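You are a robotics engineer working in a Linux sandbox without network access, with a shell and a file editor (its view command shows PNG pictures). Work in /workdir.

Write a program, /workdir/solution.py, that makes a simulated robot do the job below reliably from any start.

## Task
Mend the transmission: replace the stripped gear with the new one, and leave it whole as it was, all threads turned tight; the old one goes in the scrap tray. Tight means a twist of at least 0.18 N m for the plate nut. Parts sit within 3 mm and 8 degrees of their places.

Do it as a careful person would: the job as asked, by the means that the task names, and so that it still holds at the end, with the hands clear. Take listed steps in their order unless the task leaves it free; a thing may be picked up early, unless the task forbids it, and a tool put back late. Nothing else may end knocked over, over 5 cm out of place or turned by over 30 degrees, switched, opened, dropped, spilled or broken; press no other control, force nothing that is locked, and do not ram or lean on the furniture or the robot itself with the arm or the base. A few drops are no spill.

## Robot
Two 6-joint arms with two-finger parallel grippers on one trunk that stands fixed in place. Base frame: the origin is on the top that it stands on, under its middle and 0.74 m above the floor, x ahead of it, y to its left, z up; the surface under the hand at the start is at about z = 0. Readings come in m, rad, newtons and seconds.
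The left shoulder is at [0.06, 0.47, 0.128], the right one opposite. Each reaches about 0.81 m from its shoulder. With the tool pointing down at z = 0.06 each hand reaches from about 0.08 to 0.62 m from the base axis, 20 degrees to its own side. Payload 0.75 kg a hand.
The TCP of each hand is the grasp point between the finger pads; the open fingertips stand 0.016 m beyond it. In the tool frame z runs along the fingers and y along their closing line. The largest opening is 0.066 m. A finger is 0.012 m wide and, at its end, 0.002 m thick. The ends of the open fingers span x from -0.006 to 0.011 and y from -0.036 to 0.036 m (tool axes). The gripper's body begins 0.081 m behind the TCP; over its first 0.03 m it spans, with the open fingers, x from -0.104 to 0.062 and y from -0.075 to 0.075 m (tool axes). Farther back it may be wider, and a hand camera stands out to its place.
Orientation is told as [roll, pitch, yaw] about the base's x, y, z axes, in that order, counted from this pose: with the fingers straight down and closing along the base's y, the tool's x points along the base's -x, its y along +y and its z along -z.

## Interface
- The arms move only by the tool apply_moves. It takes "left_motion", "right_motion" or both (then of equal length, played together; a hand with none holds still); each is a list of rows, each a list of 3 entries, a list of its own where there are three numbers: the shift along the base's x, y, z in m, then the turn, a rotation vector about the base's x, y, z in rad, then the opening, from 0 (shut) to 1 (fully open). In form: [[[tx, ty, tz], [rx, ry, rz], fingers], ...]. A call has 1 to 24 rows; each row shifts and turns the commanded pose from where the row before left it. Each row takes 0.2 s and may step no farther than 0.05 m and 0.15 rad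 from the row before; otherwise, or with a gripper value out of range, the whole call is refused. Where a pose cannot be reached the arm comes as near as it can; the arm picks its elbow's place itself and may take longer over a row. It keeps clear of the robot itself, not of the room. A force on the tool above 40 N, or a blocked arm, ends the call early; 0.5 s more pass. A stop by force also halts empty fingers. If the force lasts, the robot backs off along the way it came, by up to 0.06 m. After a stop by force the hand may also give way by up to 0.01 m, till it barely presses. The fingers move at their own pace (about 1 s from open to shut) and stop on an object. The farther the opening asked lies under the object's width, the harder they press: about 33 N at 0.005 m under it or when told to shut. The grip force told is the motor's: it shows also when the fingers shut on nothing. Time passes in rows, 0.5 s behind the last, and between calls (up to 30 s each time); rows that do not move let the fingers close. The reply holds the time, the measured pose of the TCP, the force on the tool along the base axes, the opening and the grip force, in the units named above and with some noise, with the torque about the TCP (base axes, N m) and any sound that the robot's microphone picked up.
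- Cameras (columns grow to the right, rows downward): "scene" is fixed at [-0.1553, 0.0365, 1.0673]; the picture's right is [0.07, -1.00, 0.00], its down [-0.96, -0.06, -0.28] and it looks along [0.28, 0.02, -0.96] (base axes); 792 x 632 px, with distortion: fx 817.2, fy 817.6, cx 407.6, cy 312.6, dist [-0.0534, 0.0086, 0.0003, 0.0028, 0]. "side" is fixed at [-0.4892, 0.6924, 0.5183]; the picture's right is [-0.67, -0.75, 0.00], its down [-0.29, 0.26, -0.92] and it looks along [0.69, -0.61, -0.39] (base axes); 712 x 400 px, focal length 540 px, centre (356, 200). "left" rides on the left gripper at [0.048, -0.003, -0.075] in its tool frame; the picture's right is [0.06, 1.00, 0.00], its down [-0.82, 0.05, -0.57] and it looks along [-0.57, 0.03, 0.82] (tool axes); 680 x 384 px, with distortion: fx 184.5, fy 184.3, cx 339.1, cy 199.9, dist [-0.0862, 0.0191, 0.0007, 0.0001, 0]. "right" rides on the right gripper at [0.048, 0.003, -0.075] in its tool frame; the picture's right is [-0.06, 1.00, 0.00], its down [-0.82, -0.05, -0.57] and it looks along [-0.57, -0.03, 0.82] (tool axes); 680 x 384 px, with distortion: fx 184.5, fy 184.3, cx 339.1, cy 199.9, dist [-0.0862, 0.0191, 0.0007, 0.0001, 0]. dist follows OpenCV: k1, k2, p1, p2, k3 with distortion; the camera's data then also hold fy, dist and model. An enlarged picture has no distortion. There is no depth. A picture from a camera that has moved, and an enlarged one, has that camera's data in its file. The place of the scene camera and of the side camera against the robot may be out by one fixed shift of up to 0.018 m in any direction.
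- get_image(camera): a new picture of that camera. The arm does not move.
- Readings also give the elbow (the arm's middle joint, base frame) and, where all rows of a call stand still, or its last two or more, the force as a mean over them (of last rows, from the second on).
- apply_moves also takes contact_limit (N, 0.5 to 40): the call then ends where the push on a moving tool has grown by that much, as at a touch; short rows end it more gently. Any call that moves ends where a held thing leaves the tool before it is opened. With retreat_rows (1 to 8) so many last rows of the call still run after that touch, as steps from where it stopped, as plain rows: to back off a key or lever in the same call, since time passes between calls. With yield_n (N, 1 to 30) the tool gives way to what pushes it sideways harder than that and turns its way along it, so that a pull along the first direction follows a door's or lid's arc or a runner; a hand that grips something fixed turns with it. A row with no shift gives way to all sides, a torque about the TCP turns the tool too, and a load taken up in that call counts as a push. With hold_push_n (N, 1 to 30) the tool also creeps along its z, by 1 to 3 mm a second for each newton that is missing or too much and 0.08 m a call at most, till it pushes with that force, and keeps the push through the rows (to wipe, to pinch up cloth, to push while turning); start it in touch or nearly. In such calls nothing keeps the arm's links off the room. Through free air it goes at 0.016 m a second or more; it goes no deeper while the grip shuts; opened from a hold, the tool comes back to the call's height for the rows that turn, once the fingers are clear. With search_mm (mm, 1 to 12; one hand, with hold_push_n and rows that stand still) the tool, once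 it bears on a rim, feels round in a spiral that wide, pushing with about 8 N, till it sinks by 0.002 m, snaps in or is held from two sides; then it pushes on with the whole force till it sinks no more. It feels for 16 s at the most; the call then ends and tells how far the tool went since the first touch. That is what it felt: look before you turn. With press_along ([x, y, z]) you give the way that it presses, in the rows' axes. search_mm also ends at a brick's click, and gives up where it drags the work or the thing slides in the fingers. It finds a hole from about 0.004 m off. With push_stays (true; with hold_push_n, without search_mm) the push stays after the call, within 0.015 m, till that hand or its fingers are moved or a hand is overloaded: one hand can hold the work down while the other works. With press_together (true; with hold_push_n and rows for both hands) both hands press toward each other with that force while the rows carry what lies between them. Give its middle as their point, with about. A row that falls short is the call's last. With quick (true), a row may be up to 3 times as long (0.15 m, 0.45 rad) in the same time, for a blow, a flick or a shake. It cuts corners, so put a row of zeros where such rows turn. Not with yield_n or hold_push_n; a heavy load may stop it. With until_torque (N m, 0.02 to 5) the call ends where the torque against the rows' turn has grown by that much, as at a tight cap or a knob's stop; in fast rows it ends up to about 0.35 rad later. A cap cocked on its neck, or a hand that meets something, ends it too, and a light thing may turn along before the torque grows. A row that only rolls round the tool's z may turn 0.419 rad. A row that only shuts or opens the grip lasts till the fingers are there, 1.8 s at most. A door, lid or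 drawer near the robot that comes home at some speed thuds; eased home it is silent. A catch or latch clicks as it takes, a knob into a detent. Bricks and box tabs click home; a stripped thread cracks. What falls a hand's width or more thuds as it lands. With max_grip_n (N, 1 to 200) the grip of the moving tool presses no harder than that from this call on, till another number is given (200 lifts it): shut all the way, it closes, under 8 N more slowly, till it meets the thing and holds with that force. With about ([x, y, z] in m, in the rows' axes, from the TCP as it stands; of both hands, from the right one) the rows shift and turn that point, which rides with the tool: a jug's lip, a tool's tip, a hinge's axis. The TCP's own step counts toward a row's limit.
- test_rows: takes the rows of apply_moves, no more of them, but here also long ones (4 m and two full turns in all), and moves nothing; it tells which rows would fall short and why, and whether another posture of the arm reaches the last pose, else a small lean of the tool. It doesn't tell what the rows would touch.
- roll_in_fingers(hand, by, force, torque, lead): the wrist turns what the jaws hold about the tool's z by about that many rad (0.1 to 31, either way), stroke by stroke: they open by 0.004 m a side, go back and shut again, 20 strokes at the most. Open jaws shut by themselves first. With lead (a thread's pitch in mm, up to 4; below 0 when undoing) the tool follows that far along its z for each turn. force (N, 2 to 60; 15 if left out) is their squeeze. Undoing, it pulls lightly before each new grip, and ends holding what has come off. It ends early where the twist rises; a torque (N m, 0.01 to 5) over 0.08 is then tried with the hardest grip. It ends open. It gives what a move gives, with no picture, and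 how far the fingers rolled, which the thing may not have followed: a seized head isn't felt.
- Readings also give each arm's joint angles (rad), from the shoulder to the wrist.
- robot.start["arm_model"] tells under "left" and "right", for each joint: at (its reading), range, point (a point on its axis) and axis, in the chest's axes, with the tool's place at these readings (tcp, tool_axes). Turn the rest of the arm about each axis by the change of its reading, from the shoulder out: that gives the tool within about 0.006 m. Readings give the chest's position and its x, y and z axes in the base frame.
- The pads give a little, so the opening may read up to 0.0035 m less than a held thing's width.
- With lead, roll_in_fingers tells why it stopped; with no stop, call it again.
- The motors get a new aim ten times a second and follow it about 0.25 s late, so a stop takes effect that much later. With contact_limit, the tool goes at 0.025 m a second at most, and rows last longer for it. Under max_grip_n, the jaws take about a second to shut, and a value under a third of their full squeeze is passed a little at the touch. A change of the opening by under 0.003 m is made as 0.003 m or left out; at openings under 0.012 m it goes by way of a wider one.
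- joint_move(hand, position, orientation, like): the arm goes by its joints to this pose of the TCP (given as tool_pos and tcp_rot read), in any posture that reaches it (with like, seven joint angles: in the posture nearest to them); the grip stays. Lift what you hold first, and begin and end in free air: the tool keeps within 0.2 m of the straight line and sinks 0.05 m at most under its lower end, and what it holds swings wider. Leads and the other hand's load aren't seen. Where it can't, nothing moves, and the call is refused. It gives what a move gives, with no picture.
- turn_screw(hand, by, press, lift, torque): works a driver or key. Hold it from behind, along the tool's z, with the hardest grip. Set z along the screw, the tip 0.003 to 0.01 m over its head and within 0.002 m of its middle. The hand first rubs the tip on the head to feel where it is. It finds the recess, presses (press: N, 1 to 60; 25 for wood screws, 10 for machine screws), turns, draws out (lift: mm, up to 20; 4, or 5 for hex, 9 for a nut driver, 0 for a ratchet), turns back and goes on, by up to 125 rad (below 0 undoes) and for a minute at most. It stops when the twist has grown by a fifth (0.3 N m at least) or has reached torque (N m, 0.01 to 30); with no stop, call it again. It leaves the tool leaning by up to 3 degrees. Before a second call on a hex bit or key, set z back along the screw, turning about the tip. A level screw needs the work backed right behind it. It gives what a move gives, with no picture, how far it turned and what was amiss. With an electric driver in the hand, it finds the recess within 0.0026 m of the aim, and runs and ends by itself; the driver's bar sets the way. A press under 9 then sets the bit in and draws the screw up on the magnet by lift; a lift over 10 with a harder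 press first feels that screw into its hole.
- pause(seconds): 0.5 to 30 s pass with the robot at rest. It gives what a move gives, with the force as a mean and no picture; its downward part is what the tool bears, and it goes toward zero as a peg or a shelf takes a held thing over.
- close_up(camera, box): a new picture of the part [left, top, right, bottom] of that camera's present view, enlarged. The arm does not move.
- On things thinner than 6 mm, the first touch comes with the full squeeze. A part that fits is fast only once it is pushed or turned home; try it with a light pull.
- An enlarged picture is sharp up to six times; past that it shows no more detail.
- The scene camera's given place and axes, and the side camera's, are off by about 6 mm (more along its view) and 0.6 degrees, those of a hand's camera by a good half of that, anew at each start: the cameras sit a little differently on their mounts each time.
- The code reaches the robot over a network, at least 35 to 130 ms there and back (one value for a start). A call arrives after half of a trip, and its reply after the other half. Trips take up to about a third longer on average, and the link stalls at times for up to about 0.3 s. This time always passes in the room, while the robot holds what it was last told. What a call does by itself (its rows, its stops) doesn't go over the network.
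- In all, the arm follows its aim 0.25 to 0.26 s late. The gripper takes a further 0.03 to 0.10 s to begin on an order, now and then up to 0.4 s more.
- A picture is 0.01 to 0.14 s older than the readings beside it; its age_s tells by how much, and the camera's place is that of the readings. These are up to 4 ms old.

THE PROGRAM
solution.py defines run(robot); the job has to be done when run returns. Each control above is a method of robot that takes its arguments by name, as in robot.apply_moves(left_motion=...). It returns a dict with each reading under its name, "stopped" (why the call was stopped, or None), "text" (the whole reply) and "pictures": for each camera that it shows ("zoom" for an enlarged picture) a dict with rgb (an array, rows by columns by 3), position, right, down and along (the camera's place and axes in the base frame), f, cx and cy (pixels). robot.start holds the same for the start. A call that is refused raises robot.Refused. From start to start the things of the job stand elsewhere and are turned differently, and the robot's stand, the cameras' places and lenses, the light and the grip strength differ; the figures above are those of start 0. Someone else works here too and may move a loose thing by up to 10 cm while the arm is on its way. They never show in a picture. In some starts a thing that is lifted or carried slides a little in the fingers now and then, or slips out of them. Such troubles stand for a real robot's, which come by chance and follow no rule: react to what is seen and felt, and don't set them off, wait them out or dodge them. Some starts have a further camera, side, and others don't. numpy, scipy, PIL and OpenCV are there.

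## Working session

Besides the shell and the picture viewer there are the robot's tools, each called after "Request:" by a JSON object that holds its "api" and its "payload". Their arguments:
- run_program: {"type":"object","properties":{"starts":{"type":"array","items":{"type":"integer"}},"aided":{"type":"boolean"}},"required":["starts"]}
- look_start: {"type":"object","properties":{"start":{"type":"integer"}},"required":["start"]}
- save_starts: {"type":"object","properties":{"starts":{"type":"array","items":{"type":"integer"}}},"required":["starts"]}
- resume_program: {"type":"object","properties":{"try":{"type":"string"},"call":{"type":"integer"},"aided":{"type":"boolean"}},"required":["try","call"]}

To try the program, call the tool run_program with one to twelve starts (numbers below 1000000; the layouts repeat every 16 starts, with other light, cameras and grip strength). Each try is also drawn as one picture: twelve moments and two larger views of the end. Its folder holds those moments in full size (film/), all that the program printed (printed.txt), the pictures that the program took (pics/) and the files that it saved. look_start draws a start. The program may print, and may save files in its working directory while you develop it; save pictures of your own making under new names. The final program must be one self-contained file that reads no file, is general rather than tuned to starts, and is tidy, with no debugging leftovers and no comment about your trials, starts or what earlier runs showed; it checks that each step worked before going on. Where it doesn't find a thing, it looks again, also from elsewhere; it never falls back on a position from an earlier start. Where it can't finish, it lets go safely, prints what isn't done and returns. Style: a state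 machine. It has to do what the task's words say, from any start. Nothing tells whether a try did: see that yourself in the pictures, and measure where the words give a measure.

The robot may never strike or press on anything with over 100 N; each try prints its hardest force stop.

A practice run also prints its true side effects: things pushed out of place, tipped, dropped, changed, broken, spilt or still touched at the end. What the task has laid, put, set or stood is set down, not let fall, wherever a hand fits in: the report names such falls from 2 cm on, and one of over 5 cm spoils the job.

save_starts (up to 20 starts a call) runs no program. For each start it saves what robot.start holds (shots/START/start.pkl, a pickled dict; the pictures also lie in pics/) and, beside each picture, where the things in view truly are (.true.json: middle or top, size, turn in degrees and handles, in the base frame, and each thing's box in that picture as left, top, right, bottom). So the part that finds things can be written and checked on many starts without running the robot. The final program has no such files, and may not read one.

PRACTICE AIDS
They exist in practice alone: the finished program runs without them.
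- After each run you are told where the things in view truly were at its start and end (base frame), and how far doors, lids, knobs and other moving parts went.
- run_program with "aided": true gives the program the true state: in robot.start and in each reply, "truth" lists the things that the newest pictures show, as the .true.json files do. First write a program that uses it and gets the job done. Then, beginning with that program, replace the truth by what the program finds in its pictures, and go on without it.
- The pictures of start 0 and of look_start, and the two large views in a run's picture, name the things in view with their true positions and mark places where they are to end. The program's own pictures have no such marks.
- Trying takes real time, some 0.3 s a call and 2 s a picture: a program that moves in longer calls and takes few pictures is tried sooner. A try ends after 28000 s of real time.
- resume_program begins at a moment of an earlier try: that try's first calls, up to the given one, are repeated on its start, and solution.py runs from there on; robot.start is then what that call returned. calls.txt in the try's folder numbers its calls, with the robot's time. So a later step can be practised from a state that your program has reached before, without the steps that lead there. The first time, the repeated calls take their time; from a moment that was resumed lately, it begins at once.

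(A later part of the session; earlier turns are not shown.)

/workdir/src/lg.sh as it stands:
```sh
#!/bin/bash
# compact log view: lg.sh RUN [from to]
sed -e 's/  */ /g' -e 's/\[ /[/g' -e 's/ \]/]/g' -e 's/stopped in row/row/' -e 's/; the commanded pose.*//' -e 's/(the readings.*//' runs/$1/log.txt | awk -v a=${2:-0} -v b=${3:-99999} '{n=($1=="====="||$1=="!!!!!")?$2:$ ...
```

```bash
cd /workdir && src/lg.sh 018_start3 690 900 240 | cut -c1-240 | head -150
```

```text
690 r fit t935 [144.2 -17.2 159.7] [0.4 -0.3 136.1] load [143.8 -17.1 135.] [-0.1 0.1 -50.6] lag [1.7 -0.9 9.9] F [-0.5, -3.6, -1.3] Mz -0.01 w 0.0242 31.3 
691 sight_held right nut True share 0.83 n 50 strain 0.0 fits 1 0.0s grasp [-0.2 0. 24.7] [0.4 -0.2 173.8] change [0. -0.1 0.6 0. 0.1 -0.]
691 sight_fixed right nut True share 0.80 n 63 strain 0.7 fits 1 0.0s moved [-0. -0.1 -0.1] [0.01 -0. -0.01]
692 r settle<fit t936 [144.2 -16.5 159.5] [0. -0.6 136.2] load [143.9 -16.2 134.9] [0.3 0.4 -50.] lag [1.2 -2.8 4.2] F [1.3, 3.2, 9.7] Mz 0.0 w 0.0242 32.0 
693 r slide_down<fit t938 [144.1 -16.2 159.4] [-0.6 -1.3 136.1] load [143.7 -15.5 134.7] [0.8 1.2 -50.1] lag [1.3 -2.5 -7.6] F [0.3, -1.2, 17.3] Mz 0.07 w 0.0242 32.0 
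694 r jiggle<slide_down<fit t941 [144.4 -15.2 159.7] [-0.9 -1.7 135.9] load [144. -14.3 135.] [1. 1.6 -50.3] lag [2. -3.1 2.5] F [0.6, 0.4, 3.4] Mz -0.01 w 0.0242 31.7 
695 r fit t942 [145.2 -16.4 167.] [-0. -0. 136.3] load [145.1 -16.3 142.4] [0.4 -0.2 -49.9] lag [0.8 0.3 7.2] F [-0.9, -6.1, -1.5] Mz -0.02 w 0.0242 32.2 
696 sight_held right nut True share 0.83 n 49 strain 0.1 fits 1 0.0s grasp [-0.2 -0. 24.6] [0.3 -0. 173.9] change [-0. 0.2 0.1 -0.1 0. 0.]
696 sight_fixed right nut True share 0.88 n 72 strain 0.8 fits 1 0.0s moved [0.1 -0.1 -0.] [0.03 -0. 0.01]
697 r settle<fit t943 [144.2 -18. 159.7] [-0.1 -0.5 136.4] load [143.9 -17.7 135.] [0.4 0.5 -49.8] lag [1.1 -3.9 11.7] F [1.7, 8.2, 2.6] Mz 0.05 w 0.0242 31.9 
698 r settle<fit t944 [144.1 -18.3 159.5] [-0. -0.5 136.4] load [143.8 -18. 134.9] [0.3 0.4 -49.7] lag [1.3 -4.4 -1.7] F [-0.3, -1.8, 9.0] Mz -0.02 w 0.0242 32.0 
699 r fit t945 [144.2 -18.5 159.7] [0. -0.4 136.4] load [143.9 -18.2 135.] [0.3 0.4 -49.8] lag [1.6 -2.6 9.] F [-0.6, -0.8, 0.2] Mz -0.01 w 0.0242 32.5 
700 sight_held right nut True share 0.88 n 52 strain 0.0 fits 1 0.0s grasp [-0.3 0. 24.8] [0.4 0. 173.8] change [0. 0.1 -0.1 -0.1 -0. -0.2]
700 sight_fixed right nut True share 0.94 n 73 strain 0.4 fits 1 0.0s moved [-0.1 -0. -0.1] [0.01 -0.01 -0.]
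701 r settle<fit t946 [144. -18.6 159.3] [0. -0.4 136.4] load [143.7 -18.2 134.5] [0.3 0.5 -49.8] lag [1.2 -4.4 -2.8] F [0.3, 0.2, 11.2] Mz -0.02 w 0.0242 32.3 
702 r slide_down<fit t947 [144. -18.3 159.2] [-0.3 -0.7 136.4] load [143.6 -17.8 134.4] [0.6 0.7 -49.8] lag [2.2 -4.1 -8.6] F [-0.9, -2.9, 17.8] Mz 0.02 w 0.0242 31.6 
703 r jiggle<slide_down<fit t951 [144.9 -16.4 159.4] [-0.6 -1.1 136.2] load [144.5 -15.7 134.6] [0.8 1.1 -50.] lag [1.2 -5.1 1.6] F [-0.1, 3.5, 5.9] Mz 0.0 w 0.0242 32.4 
704 r fit t952 [145.2 -18.5 167.2] [0.3 0.1 136.4] load [144.9 -18.4 142.4] [0. -0.1 -49.8] lag [0.7 -0.7 6.1] F [-1.0, -7.3, -1.9] Mz -0.01 w 0.0242 31.9 
705 sight_held right nut True share 0.85 n 51 strain 0.0 fits 1 0.0s grasp [-0.3 0. 24.7] [0.4 0.1 173.7] change [0. 0. -0.1 0. 0. 0.1]
705 sight_fixed right nut True share 0.84 n 68 strain 0.2 fits 1 0.0s moved [-0. 0. 0.] [0.02 -0.01 -0.01]
706 r settle<fit t953 [143.9 -18.6 159.1] [0.5 0. 136.5] load [143.5 -18.6 134.4] [-0.1 -0. -49.9] lag [-1.2 -2.3 -1.5] F [0.3, -0.1, 12.0] Mz 0.04 w 0.0242 32.2 
707 r fit t954 [143.9 -18.8 159.5] [0.5 0. 136.3] load [143.5 -18.7 134.8] [-0. -0. -50.] lag [-0.9 -0.9 8.7] F [-0.1, -1.2, -0.8] Mz 0.01 w 0.0242 31.3 
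708 sight_held right nut True share 0.88 n 52 strain 0.1 fits 1 0.0s grasp [-0.2 0. 24.6] [0.3 -0.1 174.1] change [-0.1 -0.2 0.5 0.1 -0. 0.1]
708 sight_fixed right nut True share 0.95 n 74 strain 0.4 fits 1 0.0s moved [-0. -0.1 -0.] [-0. -0. -0.01]
709 r settle<fit t955 [143.5 -19. 159.2] [0.1 -0.2 136.4] load [143.3 -18.8 134.6] [0.1 0.1 -49.5] lag [-1.6 -2. 2.9] F [0.8, 4.5, 8.7] Mz 0.03 w 0.0242 32.2 
710 r settle<fit t955 [143.4 -19.2 159.3] [-0. -0.4 136.3] load [143.1 -18.9 134.7] [0.3 0.3 -49.5] lag [-2.1 -1.4 -3.6] F [1.4, 0.2, 12.4] Mz 0.01 w 0.0242 31.6 
711 r slide_down<fit t957 [143. -16.9 158.7] [-0.5 -0.8 136.4] load [142.8 -16.4 134.2] [0.7 0.7 -49.4] lag [-0.9 -4.1 -8.8] F [-0.8, -2.5, 18.6] Mz 0.06 w 0.0242 31.2 
712 r jiggle<slide_down<fit t960 [141.9 -19.1 154.4] [0.5 -0.6 136.3] load [141.5 -19. 129.9] [-0.2 0.4 -49.6] lag [2.4 -0.7 5.5] F [0.1, -0.9, 6.1] Mz 0.02 w 0.0237 31.7 
713 r slide_down<fit t962 [141.7 -19.8 153.8] [-0.1 -0.4 136.5] load [141.5 -19.5 129.3] [0.4 0.3 -49.3] lag [1.5 -1.3 -8.8] F [-1.9, -5.7, 21.2] Mz 0.03 w 0.0232 32.6 
714 r jiggle<slide_down<fit t965 [141.5 -19.3 153.3] [0. -0.7 136.5] load [141.2 -19. 128.7] [0.2 0.6 -49.3] lag [1.5 -3.2 1.8] F [-0.3, -0.4, 4.1] Mz 0.03 w 0.0225 31.1 
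715 r fit t967 [141.6 -19.2 153.3] [1.1 0.5 136.8] load [141.3 -19.6 128.8] [-0.7 -0.7 -49.1] lag [4. 1. 13.5] F [-3.4, -10.5, -10.4] Mz -0.05 w 0.0225 31.5 
716 sight_held right nut True share 0.85 n 47 strain 2.6 fits 3 0.0s grasp [1.5 0.1 23.9] [0.6 0.5 -171.7] change [0.3 0.7 14.2 1.7 0.1 0.6]
716 sight_fixed right nut True share 0.88 n 60 strain 0.4 fits 1 0.0s moved [0. 0.1 0.1] [0.04 -0.02 -0.]
717 r settle<fit t968 [141.6 -18.8 153.4] [1.2 0.8 136.6] load [142.4 -20.6 129.5] [-0.7 -0.2 -35.1] lag [4.8 2.4 7.4] F [-3.8, -15.2, -0.5] Mz 0.01 w 0.0225 31.7 
718 r settle<fit t968 [141.7 -18.8 153.5] [1.3 1. 136.6] load [142.6 -20.6 129.6] [-0.8 -0.3 -35.1] lag [6.3 4.3 14.7] F [-4.4, -17.0, -6.7] Mz -0.01 w 0.0225 31.7 
719 r settle<fit t969 [141.6 -18.8 153.4] [1.2 0.8 136.5] load [142.5 -20.6 129.5] [-0.7 -0.2 -35.2] lag [6.6 2.5 17.7] F [-0.7, -5.5, 3.0] Mz 0.0 w 0.0228 31.4 
720 r settle<fit t970 [141.5 -18.9 153.5] [1.1 0.8 136.5] load [142.4 -20.6 129.6] [-0.6 -0.1 -35.2] lag [9.2 6.5 16.1] F [-5.8, -20.9, -7.0] Mz -0.06 w 0.0225 32.0 
721 r settle<fit t971 [141.5 -18.9 153.5] [1.1 0.8 136.5] load [142.4 -20.5 129.6] [-0.6 -0.1 -35.2] lag [10.4 7.8 18.1] F [-6.4, -25.7, -9.7] Mz -0.1 w 0.0225 31.9 
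722 r settle<fit t972 [141.5 -18.8 153.4] [1.2 0.8 136.5] load [142.4 -20.5 129.5] [-0.7 -0.2 -35.2] lag [10.4 7.8 18.1] F [-6.1, -24.3, -9.1] Mz -0.09 w 0.0225 32.3 
723 r slide_down<fit t973 [141.3 -18.9 153.4] [0.3 0.4 136.6] load [142.4 -20.2 129.4] [0.3 0.1 -35.1] lag [9.2 1.9 -7.3] F [-4.8, -13.3, 19.3] Mz 0.05 w 0.0225 31.7 
724 r jiggle<slide_down<fit t976 [141.5 -19.2 153.4] [0.2 0.2 136.4] load [142.5 -20.4 129.5] [0.4 0.3 -35.3] lag [4.2 1.1 4.9] F [-2.3, -12.4, 2.5] Mz 0.01 w 0.0225 32.0 
725 r fit t978 [141.4 -18.6 153.3] [1.4 1.1 136.3] load [142.4 -20.5 129.4] [-1. -0.5 -35.4] lag [9.9 5.7 18.] F [-7.3, -20.2, -10.9] Mz -0.03 w 0.0228 32.3 
726 sight_held right nut True share 0.82 n 47 strain 0.7 fits 1 0.0s grasp [1.6 0.1 23.6] [1. 0.9 -172.5] change [0.4 0.4 -0.8 0.1 -0. 0.3]
726 sight_fixed right nut True share 0.79 n 54 strain 0.4 fits 1 0.0s moved [0.1 -0.1 -0.1] [-0.01 0.02 -0.01]
727 r settle<fit t979 [141.5 -18.8 153.3] [1.6 1.4 136.3] load [142.5 -20.9 129.7] [-0.8 -0.3 -36.2] lag [7.5 8.4 17.9] F [-3.7, -19.0, -4.8] Mz -0.04 w 0.0228 31.7 
728 r settle<fit t980 [141.4 -18.9 153.4] [1.5 1.4 136.2] load [142.4 -20.9 129.9] [-0.6 -0.3 -36.3] lag [7. 6. 19.8] F [-2.9, -10.0, 0.2] Mz -0.06 w 0.0228 32.3 
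729 r settle<fit t980 [141.5 -18.8 153.4] [1.3 1.4 136.2] load [142.6 -20.7 129.8] [-0.5 -0.4 -36.3] lag [7.9 10.5 18.4] F [-6.1, -27.0, -8.3] Mz -0.07 w 0.0228 32.0 
730 r settle<fit t981 [141.6 -18.8 153.3] [1.4 1.6 135.9] load [142.7 -20.8 129.7] [-0.5 -0.5 -36.6] lag [8.4 11.8 19.6] F [-5.0, -25.8, -5.1] Mz 0.02 w 0.0228 31.7 
731 r settle<fit t982 [141.5 -18.8 153.3] [1.4 1.5 135.9] load [142.6 -20.8 129.7] [-0.6 -0.4 -36.6] lag [7.9 12.3 26.9] F [-6.1, -27.8, -11.2] Mz -0.08 w 0.0228 32.0 
732 r settle<fit t983 [141.5 -18.8 153.3] [1.4 1.5 135.9] load [142.6 -20.8 129.7] [-0.6 -0.4 -36.6] lag [8.4 12.2 26.7] F [-5.9, -27.2, -12.5] Mz -0.12 w 0.0228 32.0 
733 r slide_down<fit t984 [141.4 -19.1 153.1] [0.5 1.1 136.] load [142.6 -20.7 129.5] [0.4 -0.1 -36.5] lag [7.4 6.4 -6.] F [-4.3, -20.3, 20.3] Mz -0.03 w 0.0225 31.8 
734 r jiggle<slide_down<fit t988 [141.4 -18.9 153.2] [0.6 0.6 135.7] load [142.4 -20.5 129.6] [0.3 0.3 -36.8] lag [5.2 4.9 6.5] F [-3.1, -14.3, 3.1] Mz 0.01 w 0.0225 32.3 
735 r fit t989 [141.6 -18.5 153.] [2.1 1.7 135.8] load [142.5 -20.9 129.5] [-1.3 -0.6 -36.7] lag [8. 10.2 20.3] F [-7.9, -31.3, -14.1] Mz -0.09 w 0.0228 32.3 
736 sight_held right nut True share 0.80 n 45 strain 0.6 fits 1 0.0s grasp [1.7 0.1 23.2] [1.3 1.3 -172.4] change [0.3 0.4 -0. 0.2 -0. 0.4]
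736 sight_fixed right nut True share 0.91 n 61 strain 0.4 fits 1 0.0s moved [-0. -0. 0.1] [0.03 -0.01 -0.02]
737 r settle<fit t990 [141.4 -18.7 153.3] [1.9 2. 136.1] load [142.6 -21. 130.2] [-0.8 -0.4 -36.4] lag [5.9 9.2 21.5] F [-4.5, -17.9, 1.0] Mz -0.08 w 0.0228 32.3 
738 r settle<fit t991 [141.6 -18.7 153.2] [1.8 2.1 136.2] load [142.9 -21.1 130.1] [-0.7 -0.6 -36.3] lag [7.9 9.9 22.6] F [-4.4, -21.7, -6.2] Mz -0.02 w 0.0228 32.1 
739 r settle<fit t992 [141.6 -18.5 153.3] [1.7 2. 136.] load [142.9 -20.8 130.1] [-0.7 -0.5 -36.5] lag [6.9 11.2 23.5] F [-3.9, -19.9, -1.0] Mz -0.02 w 0.0228 31.6 
740 r settle<fit t992 [141.6 -18.7 153.3] [1.5 1.9 136.] load [142.9 -20.9 130.2] [-0.4 -0.4 -36.5] lag [7.1 12.1 24.5] F [-4.4, -19.4, -1.7] Mz -0.09 w 0.0228 32.0 
741 r settle<fit t993 [141.5 -18.7 153.2] [1.4 1.8 136.] load [142.8 -20.9 130.1] [-0.3 -0.4 -36.4] lag [8.2 16.6 21.7] F [-7.4, -33.7, -2.3] Mz -0.1 w 0.0228 32.1 
742 r settle<fit t994 [141.3 -18.9 153.2] [1.5 1.9 136.4] load [142.6 -21.2 130.1] [-0.4 -0.4 -36.1] lag [9.5 18.2 15.2] F [-0.8, -4.6, -3.5] Mz 0.0 w 0.0228 31.8 ['row 1 (right hand): the force on the tool passed its limit at 42 N 
!!!!! 742 fit the right arm was stopped: row 1 (right hand): the force on the tool passed its limit at 42 N 
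===== 742 recover right nut
743 r rise<recover t996 [144.8 -19.6 167.1] [2. 1.6 136.2] load [145.9 -21.9 144.] [-0.8 -0. -36.3] lag [3.3 10.2 51.7] F [0.7, 0.8, 2.2] Mz 0.03 w 0.0 21.5 ['row 2 (right hand): the force on the tool passed its limit at 40 N 
!!!!! 743 recover the right arm was stopped: row 2 (right hand): the force on the tool passed its limit at 40 N 
===== 743 recover right nut
744 r rise<recover t997 [144.6 -19.9 190.7] [0.2 0.2 136.4] lag [6.7 9.9 28.2] F [1.1, 1.4, -2.3] Mz -0.01 w 0.0 22.0 
745 r resync<rise<recover t997 [149.2 -11.1 192.1] [-2.2 -1.2 136.7] lag [1.8 1.2 26.8] F [0.7, 2.2, -0.9] Mz -0.03 w 0.0 21.6 
===== 745 choose right nut
===== 745 find right nut
746 r travel<find t999 [147.5 -8.1 191.4] [-0.6 -3.3 91.8] lag [-0.7 0.1 7.7] F [0.5, 2.0, 1.9] Mz -0.01 w 0.066 0.1 
747 sight_fixed False share 0.39 n 161 strain 10.1 fits 9 2.1s moved [0. 0. 0.] [0. 0. 0.]
748 foot_on_rig right nut True share 0.42 n 25 strain 0.7 fits 2 1.4s proud 13.0 [-0.1 0.3 83.8]
===== 748 choose right nut
===== 748 grip_on_rig right nut
749 r travel<grip_on_rig t1002 [146.2 -12.5 190.7] [-1.9 -0.8 136.4] lag [0.5 1.5 7.1] F [-0.8, -3.4, -0.3] Mz -0.05 w 0.0391 0.0 
750 sight_fixed True share 0.69 n 95 strain 0.7 fits 9 1.7s moved [-0.2 0.2 -0.1] [0.03 -0.01 -0.02]
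751 foot_on_rig right nut False share 0.34 n 20 strain 0.6 fits 4 1.3s proud None [0. -0.1 78.7]
752 r grip_on_rig t1006 [143.3 -15.9 154.7] [-0.8 -1.1 136.3] lag [1. 1.1 2.2] F [-1.6, 0.3, 1.3] Mz -0.03 w 0.0391 0.1 
753 sight_fixed True share 0.78 n 80 strain 0.7 fits 1 0.0s moved [0.1 0.1 -0.3] [0.02 -0. -0.01]
754 r grip_on_rig t1007 [145. -17.7 145.4] [-0.7 -0.1 136.6] lag [0.6 1.8 2.3] F [0.0, 0.4, 1.9] Mz 0.01 w 0.0391 0.2 
755 r settle<grip_on_rig t1008 [144.2 -17.9 140.5] [-0. -0.1 136.6] lag [0.6 1.7 2.3] F [1.4, 2.1, 4.0] Mz 0.0 w 0.0389 0.0 
756 r settle<grip_on_rig t1008 [145. -18. 141.5] [-0.1 0.1 136.1] lag [-0.2 3.1 12.8] F [-0.5, -0.1, -2.5] Mz -0.04 w 0.0391 0.1 
757 r settle<grip_on_rig t1009 [143.3 -17.2 141.7] [0. -0.2 136.4] lag [-1.4 0.8 8.9] F [1.2, 3.3, 0.1] Mz 0.01 w 0.0391 0.1 
758 r settle<grip_on_rig t1010 [143.5 -18.4 140.5] [0.2 -0.1 136.4] lag [1.2 0.1 8.9] F [0.7, 5.4, 1.0] Mz -0.02 w 0.0391 0.0 
759 r set_fingers<shut_on<grip_on_rig t1012 [142. -19.5 140.7] [0.6 -0. 136.6] lag [3.4 4.7 12.8] F [-1.5, -4.9, 0.8] Mz -0.02 w 0.0207 32.4 
===== 759 tighten right nut
760 r twist<tighten t1014 [143.6 -19.7 140.3] [-0. 0.6 50.7] load [143.3 -20.1 116.1] [-0.9 -0. 5.4] lag [0.1 2.9 9.9] F [-0.3, -1.8, -0.2] Mz -0.05 w 0.0207 31.8 ['row 8 (right hand): the torque grew by the amount asked
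761 r set_fingers<let_go<next_stroke t1016 [144.6 -19. 140.3] [0.1 0.4 51.3] load [144.3 -19.2 116.1] [-0.6 -0.1 5.9] lag [0.8 2.8 13.1] F [0.8, 0.5, 0.3] Mz -0.01 w 0.0338 0.0 
762 r next_stroke<tighten t1017 [141.7 -20. 140.2] [-1.1 0.4 136.7] lag [1.7 2.1 17.2] F [1.8, 8.6, 2.2] Mz -0.02 w 0.0338 0.0 
763 r settle<next_stroke<tighten t1018 [145.3 -16.3 140.3] [-0.3 -0.1 136.7] lag [2.8 5.3 9.8] F [-1.9, -6.4, 0.6] Mz 0.01 w 0.0336 0.0 
764 r settle<next_stroke<tighten t1019 [144.7 -18.7 140.4] [0. 0.1 136.6] lag [-2.1 0.2 16.9] F [2.4, 7.9, 1.8] Mz 0.04 w 0.0338 0.2 
765 r settle<next_stroke<tighten t1020 [143.2 -18.6 140.6] [0. 0.1 136.6] lag [-0.9 4.3 13.2] F [-0.9, -3.5, -1.5] Mz -0.02 w 0.0338 0.1 
766 r set_fingers<shut_on<next_stroke t1021 [141.6 -19.5 141.1] [0.4 0.2 136.7] lag [3.1 4.2 12.7] F [-1.7, -6.4, 0.3] Mz -0.03 w 0.0209 32.4 
767 r twist<torque_up<tighten t1022 [141.7 -19.4 141.1] [0.4 0.2 132.3] load [141.9 -19.9 116.5] [-0. -0. 86.9] lag [1.3 3.3 13.3] F [1.0, 0.7, 0.3] Mz 0.06 w 0.0209 31.9 
768 r twist<torque_up<tighten t1023 [141.6 -19.3 140.8] [0.4 0.2 127.6] load [141.8 -19.8 116.3] [0. 0. 82.2] lag [1.3 3.2 13.3] F [0.4, 0.0, 0.3] Mz 0.08 w 0.0209 32.0 
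769 r twist<torque_up<tighten t1024 [141.8 -19.2 140.9] [0.5 0.3 123.1] load [141.9 -19.8 116.3] [-0. 0.1 77.7] lag [1.1 3.3 13.2] F [-0.4, -1.6, -0.3] Mz 0.05 w 0.0209 31.9 
770 r twist<torque_up<tighten t1025 [142. -19. 140.8] [0.5 0.4 118.8] load [142.1 -19.6 116.3] [-0.1 0.2 73.4] lag [1.1 3.3 13.2] F [-0.6, -3.2, -0.1] Mz 0.04 w 0.0209 32.1 
771 r twist<torque_up<tighten t1026 [142.1 -19. 140.9] [0.6 0.5 114.2] load [142.2 -19.7 116.4] [-0.1 0.3 68.8] lag [1.1 3.5 13.] F [0.3, -3.0, 0.6] Mz 0.04 w 0.0209 31.9 
772 r twist<torque_up<tighten t1027 [142.4 -18.9 140.7] [0.7 0.6 109.6] load [142.4 -19.7 116.2] [-0.1 0.5 64.3] lag [1. 3.5 13.2] F [-0.1, -3.5, -0.8] Mz 0.04 w 0.0209 32.0 
773 r twist<torque_up<tighten t1028 [142.4 -18.8 140.9] [0.8 0.7 105.1] load [142.3 -19.6 116.4] [-0.1 0.6 59.7] lag [1.2 3.4 13.] F [-0.4, -1.4, 0.5] Mz 0.07 w 0.0209 32.1 
774 r twist<tighten t1030 [144.3 -19.6 140.2] [0. 2.2 34.] load [143.1 -20.4 115.7] [-1.7 1.1 -11.4] lag [-0.8 3.5 10.] F [0.0, 1.6, 2.3] Mz -0.04 w 0.0209 32.0 ['row 7 (right hand): the torque grew by the amount asked
775 r set_fingers<let_go<next_stroke t1032 [145.9 -20.9 140.5] [-0.2 2.3 34.1] load [144.7 -21.8 116.] [-2. 1. -11.3] lag [-0.1 4.9 12.8] F [-0.6, -2.2, -0.3] Mz 0.04 w 0.0338 0.0 
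776 r next_stroke<tighten t1034 [144.5 -19.6 140.2] [-0.1 -1. 136.5] lag [-1.3 1.9 16.9] F [2.6, 5.2, 2.2] Mz -0.02 w 0.0338 0.0 
777 r settle<next_stroke<tighten t1034 [143.4 -16.2 140.3] [-0.3 -0.4 136.2] lag [-0.1 4.9 9.8] F [-2.3, -6.6, 1.4] Mz -0.06 w 0.0338 0.2 
778 r settle<next_stroke<tighten t1035 [142.7 -17.8 141.5] [0.2 -0. 136.3] lag [2.1 4. 15.8] F [-0.7, -3.0, -2.3] Mz -0.03 w 0.0338 0.0 
779 r set_fingers<shut_on<next_stroke t1037 [140.9 -18.7 140.4] [0.4 0.1 136.3] lag [2. 4. 13.7] F [0.3, 2.0, 4.1] Mz 0.0 w 0.0223 32.1 
780 r twist<torque_up<tighten t1038 [141.2 -18.8 140.5] [0.3 0. 131.7] load [142.2 -20. 116.6] [-0. -0.1 86.6] lag [0.2 3. 12.6] F [1.2, 1.4, 3.3] Mz 0.07 w 0.0223 32.1 
781 r twist<torque_up<tighten t1039 [141.4 -18.5 140.5] [0.1 -0.1 127.2] load [142.2 -19.8 116.6] [-0. -0.3 82.1] lag [0.3 2.8 12.8] F [2.4, 4.4, 2.5] Mz 0.06 w 0.0223 32.4 
782 r twist<torque_up<tighten t1040 [141.5 -18.5 140.4] [0.1 -0.2 122.9] load [142.3 -19.7 116.5] [-0.1 -0.4 77.9] lag [0.2 3. 12.8] F [1.2, 5.7, 5.2] Mz 0.03 w 0.0223 32.1 
783 r twist<torque_up<tighten t1041 [141.5 -18.3 140.3] [-0. -0.4 118.6] load [142.2 -19.5 116.4] [0. -0.6 73.6] lag [0.3 2.8 12.7] F [2.0, 4.3, 3.5] Mz 0.04 w 0.0223 32.3 
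784 r twist<torque_up<tighten t1042 [141.7 -18.3 140.2] [-0.1 -0.3 114.2] load [142.3 -19.5 116.3] [-0. -0.6 69.2] lag [0.1 3. 12.8] F [2.9, 5.4, 4.6] Mz 0.05 w 0.0223 32.9 
785 r twist<torque_up<tighten t1043 [141.8 -18.2 140.1] [-0.3 -0.3 109.7] load [142.3 -19.6 116.2] [-0.2 -0.7 64.7] lag [0.2 3. 12.8] F [1.5, 2.5, 1.5] Mz 0.05 w 0.0223 32.3 
786 r twist<torque_up<tighten t1044 [142.1 -18.2 140.1] [-0.4 -0.2 104.9] load [142.6 -19.6 116.2] [-0.3 -0.8 59.9] lag [0. 2.9 12.6] F [2.3, 4.3, 0.3] Mz 0.04 w 0.0223 31.9 
787 r twist<tighten t1045 [142.5 -18.2 140.3] [-0.5 -0.3 96.4] load [142.9 -19.6 116.3] [-0.3 -0.9 51.3] lag [-0.3 2.1 9.] F [-1.5, -2.1, 0.9] Mz -0.06 w 0.0223 31.9 ['row 3 (right hand): the torque grew by the amount asked
788 r set_fingers<let_go<next_stroke t1047 [142.8 -18.5 140.3] [-0.5 -0.2 97.2] load [143.1 -19.9 116.4] [-0.4 -0.8 52.2] lag [0. 3.4 12.6] F [-0.3, -2.8, -1.0] Mz -0.02 w 0.0352 0.0 
789 r next_stroke<tighten t1048 [147.2 -18.6 140.3] [0.5 -0.2 136.8] lag [-2.2 5.1 9.] F [-0.2, -7.4, 1.8] Mz -0.03 w 0.0352 0.1 
790 r settle<next_stroke<tighten t1049 [143.7 -19.5 140.6] [0. 0.1 136.5] lag [-4.3 2. 16.5] F [2.9, 7.1, 1.9] Mz 0.01 w 0.0352 1.0 
791 r settle<next_stroke<tighten t1050 [140.6 -16.3 140.5] [-0. -0.4 136.6] lag [-0.4 5. 8.8] F [-1.1, -5.4, -0.9] Mz 0.03 w 0.035 0.0 
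792 r settle<next_stroke<tighten t1050 [141. -19.6 140.4] [0. -0. 137.2] lag [1.4 0.6 16.5] F [1.1, 8.7, 0.2] Mz 0.01 w 0.0352 0.2 
793 r settle<next_stroke<tighten t1051 [141.2 -19.1 140.6] [0.2 0.2 136.3] lag [2.7 4.8 8.7] F [-1.4, -5.7, 0.1] Mz 0.0 w 0.0352 0.1 
794 r settle<next_stroke<tighten t1052 [142.7 -19.4 140.5] [0.3 0.2 136.5] lag [2.8 4.7 12.7] F [-0.5, -1.8, -0.5] Mz 0.01 w 0.0352 0.1 
795 r settle<next_stroke<tighten t1053 [145. -17.7 140.3] [-0.3 0.1 136.5] lag [-0.9 3.9 13.] F [0.7, 1.2, 1.2] Mz -0.04 w 0.0352 0.1 
796 r set_fingers<shut_on<next_stroke t1055 [141.6 -19.5 140.2] [0.1 0.3 137.1] lag [3.3 5.4 12.8] F [-1.2, -2.9, 2.8] Mz -0.02 w 0.0221 32.3 
797 r twist<torque_up<tighten t1056 [141.7 -19.5 140.2] [0.1 0.3 133.3] load [142. -19.9 116.5] [-0. -0. 87.5] lag [-0.3 3.6 12.8] F [1.4, 1.0, -0.2] Mz 0.02 w 0.0221 32.1 
798 r twist<torque_up<tighten t1057 [141.7 -19.5 140.2] [0.1 0.3 129.6] load [142. -19.9 116.5] [-0. -0. 83.8] lag [-0.3 3.6 12.8] F [-0.4, -4.1, 0.0] Mz 0.04 w 0.0221 32.4 
799 r twist<torque_up<tighten t1058 [141.8 -19.5 140.2] [0. 0.3 125.8] load [142.1 -19.9 116.5] [-0.1 -0.1 80.] lag [-0.4 3.5 12.8] F [0.3, -3.3, -1.0] Mz 0.05 w 0.0221 31.8 
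800 r twist<torque_up<tighten t1059 [141.9 -19.3 140.2] [-0. 0.2 122.1] load [142.1 -19.7 116.5] [-0.1 -0.1 76.3] lag [-0.4 3.6 12.8] F [0.8, 1.3, 0.1] Mz 0.08 w 0.0221 32.2 
801 r twist<torque_up<tighten t1060 [142. -19. 140.3] [-0.2 0.1 118.] load [142.3 -19.4 116.5] [-0.1 -0.4 72.2] lag [-0.4 3.6 12.8] F [-0.6, -2.9, -0.1] Mz 0.01 w 0.0221 31.8 
802 r twist<torque_up<tighten t1061 [142.1 -19. 140.3] [-0.2 0.1 114.2] load [142.3 -19.4 116.5] [-0.1 -0.4 68.4] lag [-0.3 3.9 12.9] F [1.1, 1.6, 5.2] Mz 0.02 w 0.0221 32.2 
803 r twist<torque_up<tighten t1062 [142.3 -19.1 140.1] [-0.4 0.1 110.2] load [142.6 -19.5 116.4] [-0.2 -0.5 64.4] lag [-0.4 3.8 13.] F [0.6, 1.4, 2.7] Mz 0.02 w 0.0219 31.7 
804 r twist<tighten t1063 [142.5 -19.1 140.2] [-0.4 0.1 101.4] load [142.8 -19.5 116.5] [-0.2 -0.5 55.6] lag [-0.7 3. 9.1] F [-0.4, -2.8, 0.4] Mz -0.01 w 0.0219 32.3 ['row 3 (right hand): the torque grew by the amount asked
805 r set_fingers<let_go<next_stroke t1064 [142.6 -19.2 140.2] [-0.4 0.1 101.5] load [142.8 -19.6 116.5] [-0.2 -0.5 55.7] lag [-0.4 3.9 12.8] F [-0.5, -2.8, -1.0] Mz 0.0 w 0.035 0.1 
806 r next_stroke<tighten t1066 [148. -20. 140.6] [0.3 0.2 135.5] lag [-3.5 6.5 8.7] F [-1.0, -6.4, 3.1] Mz -0.03 w 0.0347 0.1 
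807 r settle<next_stroke<tighten t1066 [144.5 -18.1 140.3] [-0. 0.1 136.4] lag [-6.3 3.4 16.7] F [2.1, 4.3, 0.5] Mz 0.01 w 0.035 0.1 
808 r settle<next_stroke<tighten t1067 [140.4 -17.4 140.3] [-0.1 -0.4 137.1] lag [-2.7 2.4 16.9] F [1.7, 6.6, 2.9] Mz -0.02 w 0.035 0.1 
809 r settle<next_stroke<tighten t1068 [141.5 -17.5 141.4] [-0.2 -0.2 137.1] lag [-0.2 4.6 13.7] F [-0.8, -6.0, -2.1] Mz -0.02 w 0.035 0.0 
810 r settle<next_stroke<tighten t1069 [141.6 -17.4 140.3] [-0.1 0. 136.8] lag [-0.1 2.9 6.8] F [-0.9, -2.5, 4.4] Mz 0.0 w 0.035 0.2 
811 r settle<next_stroke<tighten t1070 [141.6 -17.6 140.4] [0.2 -0.3 136.9] lag [0.2 2.5 12.7] F [0.1, 2.0, 2.9] Mz 0.02 w 0.035 0.4 
812 r settle<next_stroke<tighten t1070 [142.2 -18.4 140.4] [0.1 0.2 136.5] lag [0.3 4.3 14.4] F [-0.7, -3.2, -1.5] Mz -0.04 w 0.035 0.0 
813 r set_fingers<shut_on<next_stroke t1072 [141.2 -19.1 140.3] [0.3 0.3 136.7] lag [-0.3 4.4 12.9] F [-0.9, -3.1, 1.0] Mz -0.02 w 0.0209 31.6 
814 r twist<torque_up<tighten t1073 [141.3 -19. 140.3] [0.3 0.3 132.3] load [142. -19.9 116.5] [-0. -0. 86.9] lag [-1.5 3.6 12.8] F [0.8, 0.7, 0.4] Mz 0.07 w 0.0209 32.1 
815 r twist<torque_up<tighten t1074 [141.4 -18.8 140.3] [0.2 0.3 128.] load [142. -19.7 116.5] [-0.1 -0.1 82.6] lag [-1.4 3.5 12.8] F [1.1, 0.8, 2.1] Mz 0.08 w 0.0209 32.1 
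816 r twist<torque_up<tighten t1075 [141.7 -18.8 140.3] [0.1 0.4 123.6] load [142.3 -19.7 116.5] [-0.2 -0.1 78.2] lag [-1.5 3.7 12.8] F [0.8, 1.8, 3.1] Mz 0.07 w 0.0209 31.9 
817 r twist<torque_up<tighten t1076 [141.7 -18.4 140.3] [-0.1 0.3 119.2] load [142.3 -19.4 116.6] [-0.3 -0.3 73.8] lag [-1.6 3.5 12.8] F [1.0, 2.1, 2.7] Mz 0.04 w 0.0209 32.0 
818 r twist<torque_up<tighten t1077 [142. -18.4 140.3] [-0.2 0.4 114.8] load [142.5 -19.5 116.5] [-0.4 -0.3 69.4] lag [-1.7 3.8 12.9] F [1.7, 4.6, 5.9] Mz 0.02 w 0.0209 31.9 
819 r twist<torque_up<tighten t1078 [142.1 -18.5 140.2] [-0.3 0.4 110.3] load [142.7 -19.5 116.4] [-0.5 -0.4 65.] lag [-1.6 3.7 12.8] F [1.7, 3.1, 6.1] Mz 0.06 w 0.0209 32.3 
820 r twist<torque_up<tighten t1079 [142.1 -18.4 140.4] [-0.5 0.3 106.] load [142.7 -19.4 116.6] [-0.6 -0.6 60.6] lag [-1.6 3.6 12.8] F [1.9, 4.1, 4.8] Mz 0.02 w 0.0209 32.6 
821 r twist<tighten t1080 [142.7 -18.3 140.3] [-0.6 0.1 93.2] load [143. -19.3 116.5] [-0.5 -0.9 47.8] lag [-2.2 3.1 9.2] F [0.2, 0.8, 1.6] Mz -0.1 w 0.0209 32.6 ['row 3 (right hand): the torque grew by the amount asked
822 r set_fingers<let_go<next_stroke t1082 [144.2 -18.7 140.3] [-0.6 0.1 93.7] load [144.6 -19.7 116.5] [-0.6 -0.8 48.3] lag [-2.8 4. 12.8] F [0.0, -3.6, -1.6] Mz 0.0 w 0.0338 0.1 
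```

```bash
cd /workdir && src/lg.sh 018_start3 675 692 240; src/lg.sh 018_start3 823 1200 240 | grep -v "torque_up\|settle<next" | cut -c1-250 | tail -70; cat runs/018_start3/printed.txt | head -30
```

```text
675 r settle<fit t916 [143.1 -19.1 157.7] [-0.1 -0.3 136.5] load [142.7 -18.8 132.9] [0.2 -0.2 -48.7] lag [3.4 -0.8 2.5] F [-1.8, -4.0, 2.5] Mz -0.03 w 0.0242 31.6 
676 r settle<fit t917 [142.9 -19.7 155.1] [0.2 -0.1 136.4] load [142.5 -19.5 130.3] [-0. -0.3 -48.9] lag [3.6 0.1 4.] F [-3.1, -9.3, 2.2] Mz 0.02 w 0.0244 32.5 
677 r settle<fit t918 [143.1 -19.7 154.7] [0.5 -0.4 136.5] load [142.5 -19.6 129.9] [-0.3 -0. -48.8] lag [4.3 1.2 12.1] F [-2.0, -5.1, -3.3] Mz -0.04 w 0.0242 32.0 
678 r settle<fit t919 [143.3 -19.7 154.9] [0.5 -0.6 136.4] load [142.7 -19.5 130.1] [-0.4 0.1 -48.8] lag [4.2 1.3 12.5] F [-2.6, -3.3, -1.9] Mz 0.0 w 0.0242 31.9 
679 r settle<fit t920 [143. -19.5 156.] [0.3 -0.3 136.7] load [142.6 -19.3 131.2] [-0.1 -0.2 -48.6] lag [5.6 1.8 12.5] F [-1.3, -2.8, -1.2] Mz -0.01 w 0.0242 31.6 
680 r slide_down<fit t921 [142.8 -19.4 154.9] [-0.3 -0.4 136.9] load [142.5 -19. 130.] [0.4 0. -48.3] lag [4.4 -0.9 -6.7] F [-2.5, -5.3, 18.4] Mz 0.0 w 0.0242 31.6 
681 r jiggle<slide_down<fit t924 [143.1 -19.7 154.8] [-0.4 -0.6 137.3] load [142.7 -19.2 130.] [0.5 0.2 -48.] lag [2.5 -1.7 2.8] F [-1.7, -0.6, 4.6] Mz 0.0 w 0.0242 32.2 
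682 r fit t926 [145.8 -17.4 161.8] [-0.2 -0.6 136.1] load [145.4 -17. 137.] [0.3 0.2 -49.1] lag [2.2 -0.1 7.7] F [-1.5, -6.0, -2.1] Mz -0.02 w 0.0242 32.0 
683 sight_held right nut True share 0.81 n 48 strain 0.0 fits 9 0.1s grasp [-0.2 0.1 24.9] [0.2 -0.2 174.8] change [-0. 0.2 0.1 0.1 -0. -0.1]
683 sight_fixed right nut True share 0.87 n 69 strain 2.8 fits 1 0.0s moved [0.3 -0.5 -0.1] [0. 0.02 -0.]
684 r settle<fit t927 [146. -17.6 159.5] [-0.5 -0.3 136.5] load [145.9 -17.2 134.6] [0.7 0.1 -48.7] lag [-0.6 -2.4 -2.1] F [0.7, 3.0, 13.2] Mz -0.02 w 0.0242 31.8 
685 r slide_down<fit t928 [145.9 -17.6 159.5] [-1.2 -1. 136.4] load [145.7 -16.9 134.6] [1.3 0.9 -48.8] lag [-1.9 -2.1 -7.7] F [0.3, -1.9, 19.6] Mz 0.06 w 0.0242 31.7 
686 r jiggle<slide_down<fit t932 [146.4 -15.4 159.8] [-1.6 -1.5 136.3] load [146.1 -14.3 134.9] [1.7 1.4 -48.9] lag [2.1 -4.4 2.4] F [0.9, 4.7, 7.6] Mz 0.0 w 0.0242 31.9 
687 r fit t933 [144.5 -16.4 166.8] [-0.1 -0.3 136.3] load [144.2 -16.2 141.9] [0.3 0.1 -48.9] lag [0.9 -0.3 7.5] F [0.0, -6.4, -1.9] Mz -0.05 w 0.0242 32.3 
688 sight_held right nut True share 0.83 n 49 strain 0.1 fits 3 0.1s grasp [-0.2 0.1 24.6] [0.3 -0.1 173.2] change [0.2 0.1 -1.6 0. 0. 0.3]
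688 sight_fixed right nut True share 0.86 n 71 strain 0.7 fits 1 0.0s moved [-0.1 -0.1 -0.1] [0.04 -0.03 -0.01]
689 r settle<fit t934 [144.2 -16.1 159.5] [0.1 -0.5 136.2] load [143.8 -15.9 134.9] [0.1 0.4 -50.6] lag [1.6 -2.7 -1.] F [0.2, 0.2, 9.3] Mz 0.04 w 0.0242 31.9 
690 r fit t935 [144.2 -17.2 159.7] [0.4 -0.3 136.1] load [143.8 -17.1 135.] [-0.1 0.1 -50.6] lag [1.7 -0.9 9.9] F [-0.5, -3.6, -1.3] Mz -0.01 w 0.0242 31.3 
691 sight_held right nut True share 0.83 n 50 strain 0.0 fits 1 0.0s grasp [-0.2 0. 24.7] [0.4 -0.2 173.8] change [0. -0.1 0.6 0. 0.1 -0.]
691 sight_fixed right nut True share 0.80 n 63 strain 0.7 fits 1 0.0s moved [-0. -0.1 -0.1] [0.01 -0. -0.01]
692 r settle<fit t936 [144.2 -16.5 159.5] [0. -0.6 136.2] load [143.9 -16.2 134.9] [0.3 0.4 -50.] lag [1.2 -2.8 4.2] F [1.3, 3.2, 9.7] Mz 0.0 w 0.0242 32.0 
823 r next_stroke<tighten t1083 [143.7 -20.8 140.4] [0.5 0.4 137.1] lag [-0.7 5.3 12.9] F [-0.4, -3.5, -0.4] Mz -0.01 w 0.0338 0.1 
825 r set_fingers<shut_on<next_stroke t1085 [141.6 -19.7 140.3] [0.4 0.1 136.8] lag [0.4 6.8 12.7] F [-1.7, -4.7, 0.2] Mz 0.0 w 0.0209 32.3 
833 r twist<tighten t1094 [143.2 -19.5 140.1] [0.1 0.3 70.] load [143. -20. 116.4] [-0.4 -0.1 24.6] lag [-2.8 4.4 9.4] F [-1.1, -2.8, -0.7] Mz -0.04 w 0.0209 32.0 ['row 5 (right hand): the torque grew by the amount asked
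834 r set_fingers<let_go<next_stroke t1095 [144.8 -20. 140.4] [0. 0.4 70.2] load [144.6 -20.4 116.7] [-0.5 -0.1 24.7] lag [-3.6 5.6 12.6] F [-0.7, -2.7, -1.4] Mz 0.01 w 0.034 0.0 
835 r next_stroke<tighten t1097 [143.6 -19.5 141.2] [0.1 0.5 136.8] lag [-2.9 6.9 12.2] F [0.0, -1.0, 0.4] Mz 0.02 w 0.034 0.1 
837 r set_fingers<shut_on<next_stroke t1099 [142.1 -19.8 141.6] [0.4 0.6 136.9] lag [-0.5 7.6 12.3] F [-2.0, -6.9, -0.5] Mz -0.02 w 0.0242 32.3 
845 r twist<tighten t1108 [143.5 -20.6 140.5] [-1.2 0.3 5.4] load [143.7 -21.1 115.5] [-0.9 -1.3 -40.1] lag [-3.3 6.9 10.3] F [-1.0, 0.1, -1.0] Mz -0.05 w 0.0228 32.2 ['row 8 (right hand): the torque grew by the amount asked
846 r set_fingers<let_go<next_stroke t1110 [143.5 -20.5 140.9] [-1.2 0.3 6.1] load [143.7 -21. 115.9] [-0.9 -1.3 -39.4] lag [-2.2 7.1 12.4] F [-1.5, -3.2, -2.4] Mz -0.03 w 0.0359 0.0 
847 r next_stroke<tighten t1112 [143.2 -17. 140.2] [-1.2 0.3 137.3] lag [-1.5 4.3 17.5] F [1.4, 7.1, 2.0] Mz 0.01 w 0.0359 0.0 
852 r set_fingers<shut_on<next_stroke t1117 [141.9 -19.6 140.4] [0.7 -0.1 136.4] lag [-0.4 6.1 13.5] F [-2.4, -5.3, -1.0] Mz -0.03 w 0.0228 32.2 
860 r twist<tighten t1125 [142.6 -19.5 140.4] [0.7 1. 104.5] load [142.5 -20.2 116.5] [-0.8 0.7 59.4] lag [-2.5 5.2 9.8] F [1.1, 1.9, 3.8] Mz -0.04 w 0.0228 32.0 ['row 2 (right hand): the torque grew by the amount asked
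861 r set_fingers<let_go<next_stroke t1127 [141.4 -18.9 140.2] [0.7 0.8 105.5] load [141.3 -19.6 116.4] [-0.6 0.6 60.4] lag [-0.9 5.2 13.5] F [0.2, 2.7, 2.0] Mz 0.02 w 0.0357 0.1 
862 r next_stroke<tighten t1128 [145.6 -19. 140.4] [-0.1 -0.1 137.2] lag [-3.8 4.8 17.4] F [2.4, 4.3, 1.5] Mz -0.01 w 0.0357 0.0 
867 r set_fingers<shut_on<next_stroke t1133 [142.3 -20.1 140.5] [0.4 0.2 136.6] lag [-1.7 7.1 13.7] F [-0.9, -4.6, -0.6] Mz -0.05 w 0.0214 31.8 
875 r twist<tighten t1141 [142.9 -20. 140.1] [0.1 0.4 81.7] load [142.9 -19.6 116.2] [-0.3 -0. 36.5] lag [-4.4 4.3 10.4] F [0.3, 2.1, 4.6] Mz -0.06 w 0.0212 31.7 ['row 3 (right hand): the torque grew by the amount asked
876 r set_fingers<let_go<next_stroke t1143 [142.9 -20.3 140.2] [0.1 0.5 82.3] load [142.9 -20. 116.2] [-0.4 0. 37.] lag [-3.8 5.4 13.7] F [-1.0, -3.5, -2.0] Mz -0.04 w 0.0343 0.0 
877 r next_stroke<tighten t1144 [144.5 -17.1 140.2] [-0.4 -0.3 137.1] lag [-3.6 4.7 14.1] F [0.4, 2.1, 0.5] Mz 0.02 w 0.0343 0.0 
880 r set_fingers<shut_on<next_stroke t1147 [141. -18.8 140.2] [0.6 -0.5 136.7] lag [-1.9 4.7 14.] F [-0.3, 0.1, 1.7] Mz 0.01 w 0.0223 32.3 
901 r twist<tighten t1169 [144.6 -19.1 140.2] [0.2 -0.8 46.5] load [143.7 -19.9 116.5] [-0. -0.5 1.2] lag [-5.1 4. 10.2] F [-1.2, 0.7, 0.2] Mz -0.11 w 0.0221 31.7 ['row 3 (right hand): the torque grew by the amount asked
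902 r set_fingers<let_go<next_stroke t1170 [145. -18.6 140.2] [0.4 -0.9 47.6] load [144. -19.4 116.5] [0.2 -0.4 2.3] lag [-4.8 3.7 13.9] F [0.4, 2.2, 1.7] Mz -0.01 w 0.035 0.0 
903 r next_stroke<tighten t1172 [147.2 -20.5 140.7] [1. -0.5 136.6] lag [-10.8 7.7 9.8] F [0.0, -7.6, 2.5] Mz -0.07 w 0.035 0.0 
909 r set_fingers<shut_on<next_stroke t1178 [140.9 -18.6 140.4] [0.4 0.1 136.5] lag [-2.3 5.2 13.6] F [-1.6, -7.1, 0.3] Mz -0.05 w 0.0228 31.9 
923 r set_fingers<let_go<tighten t1193 [148.2 -18.5 140.6] [-1.2 -1.6 90.1] load [148.7 -19.5 116.7] [0.1 -2.3 44.9] lag [-10.9 4.9 13.8] F [2.0, 3.1, 2.1] Mz 0.01 w 0.0352 0.1 
===== 923 check_seat right nut
924 r check_seat t1194 [146.4 -19. 172.] [-1.3 -1.9 90.1] lag [-4.8 4.1 22.9] F [0.5, 1.6, -2.8] Mz 0.0 w 0.0357 0.2 
925 sight_fixed True share 0.72 n 200 strain 33.3 fits 9 1.7s moved [-0.3 1.7 -7.1] [-0.09 0.45 0.06]
926 foot_on_rig right nut True share 0.88 n 52 strain 5.6 fits 1 1.5s proud 2.7 [-0.3 -0.6 78.4]
!!!!! 926 check_seat the right nut stands 2.7 mm proud
===== 926 recover right nut
927 r rise<recover t1197 [144.6 -16.6 188.5] [-0.5 -0. 90.2] lag [-3.3 3.7 12.5] F [-2.4, -6.7, -2.7] Mz 0.02 w 0.0357 0.0 
928 r resync<rise<recover t1198 [140.3 -15.6 197.8] [-0.6 0.6 84.8] lag [0.9 3.1 3.3] F [-1.2, -6.0, -2.1] Mz 0.03 w 0.0357 0.1 
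===== 928 choose right nut
===== 928 grip_on_rig right nut
929 r travel<grip_on_rig t1200 [137.3 -17.6 195.3] [0.9 0.6 130.5] lag [1.4 -0.6 14.4] F [2.0, 9.1, 2.2] Mz -0.02 w 0.0396 0.0 
930 sight_fixed True share 0.67 n 84 strain 3.3 fits 9 1.4s moved [0.2 -0.6 -0.5] [-0.08 0.13 -0.12]
931 foot_on_rig right nut True share 0.90 n 55 strain 6.1 fits 1 1.4s proud 2.9 [-0.2 -0.7 78.4]
932 r grip_on_rig t1202 [145.4 -17.3 161.3] [0.1 0.8 131.] lag [0.6 0.1 3.8] F [-0.4, 0.3, 2.3] Mz 0.01 w 0.0396 0.1 
933 sight_fixed True share 0.78 n 90 strain 2.1 fits 1 0.0s moved [0.2 0.2 0.3] [0.06 0.01 0.08]
934 r grip_on_rig t1204 [141.6 -17.8 154.5] [0.3 -0.3 131.6] lag [-0.7 -0. 12.1] F [1.4, 7.2, 1.1] Mz -0.01 w 0.0396 0.1 
935 r settle<grip_on_rig t1205 [142.8 -17.6 144.3] [0. 0.1 132.6] lag [0.5 -0.2 1.1] F [0.5, 0.1, 1.3] Mz -0.01 w 0.0396 0.1 
936 r settle<grip_on_rig t1206 [143.6 -17.6 143.5] [-0.2 0.2 133.] lag [-0.2 -1.6 12.4] F [2.0, 6.3, 0.4] Mz 0.02 w 0.0396 0.0 
937 r settle<grip_on_rig t1206 [141.8 -18.3 142.3] [0.3 -0.1 133.5] lag [1.2 -1.8 13.6] F [1.3, 8.2, 1.0] Mz 0.01 w 0.0396 0.1 
938 r settle<grip_on_rig t1207 [144. -17.7 144.6] [-0.7 0.1 133.9] lag [0.4 0.8 16.2] F [1.4, 3.3, -1.6] Mz -0.03 w 0.0396 0.0 
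939 r settle<grip_on_rig t1208 [142.3 -19.4 144.5] [-0. 0.2 134.8] lag [1.9 0.4 4.] F [-0.9, -2.7, -0.1] Mz -0.02 w 0.0396 0.0 
940 r settle<grip_on_rig t1209 [142.4 -18.8 143.6] [0.1 -0.2 134.9] lag [2.6 2.1 4.1] F [-1.3, -2.2, 1.3] Mz 0.02 w 0.0396 0.0 
941 r set_fingers<shut_on<grip_on_rig t1211 [142.1 -19.2 143.5] [0.2 -0.1 134.2] lag [1.1 1.5 10.1] F [-0.6, 2.0, 0.2] Mz -0.03 w 0.0228 31.4 
===== 941 unscrew right nut
942 r twist<unscrew t1212 [142.4 -20.7 143.7] [-0. -0.6 -107.1] load [142.4 -20.6 119.5] [0.1 -0.5 -150.] lag [0.6 3.2 12.3] F [0.1, -1.5, -0.8] Mz -0.03 w 0.0225 32.3 ['right hand out of reach, approached as far as the arm can: row 6 (row 
!!!!! 942 unscrew the right nut does not turn
===== 942 recover right nut
943 r set_fingers<let_go<recover t1214 [142.8 -19. 143.9] [-0.1 -0.1 -106.5] load [142.8 -18.7 119.7] [-0.2 -0.2 -149.4] lag [0.3 -0.7 9.7] F [0.7, -0.9, -2.1] Mz 0.01 w 0.0357 0.2 
!!!!! 943 recover the right arm cannot reach [0.143 -0.019 0.19]
===== 943 recover right nut
!!!!! 943 recover the right arm cannot reach [0.143 -0.019 0.19]
===== 943 recover right nut
fit: the right arm was stopped: stopped in row 1 (right hand): the force on the tool passed its limit at 42 N (the readings are from after the stop); the commanded pose is now the measured one
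recover: the right arm was stopped: stopped in row 2 (right hand): the force on the tool passed its limit at 40 N (the readings are from after the stop); the commanded pose is now the measured one
check_seat: the right nut stands 2.7 mm proud
unscrew: the right nut does not turn
recover: the right arm cannot reach [ 0.143 -0.019  0.19 ]
recover: the right arm cannot reach [ 0.143 -0.019  0.19 ]
calls 943 real 983 s
```

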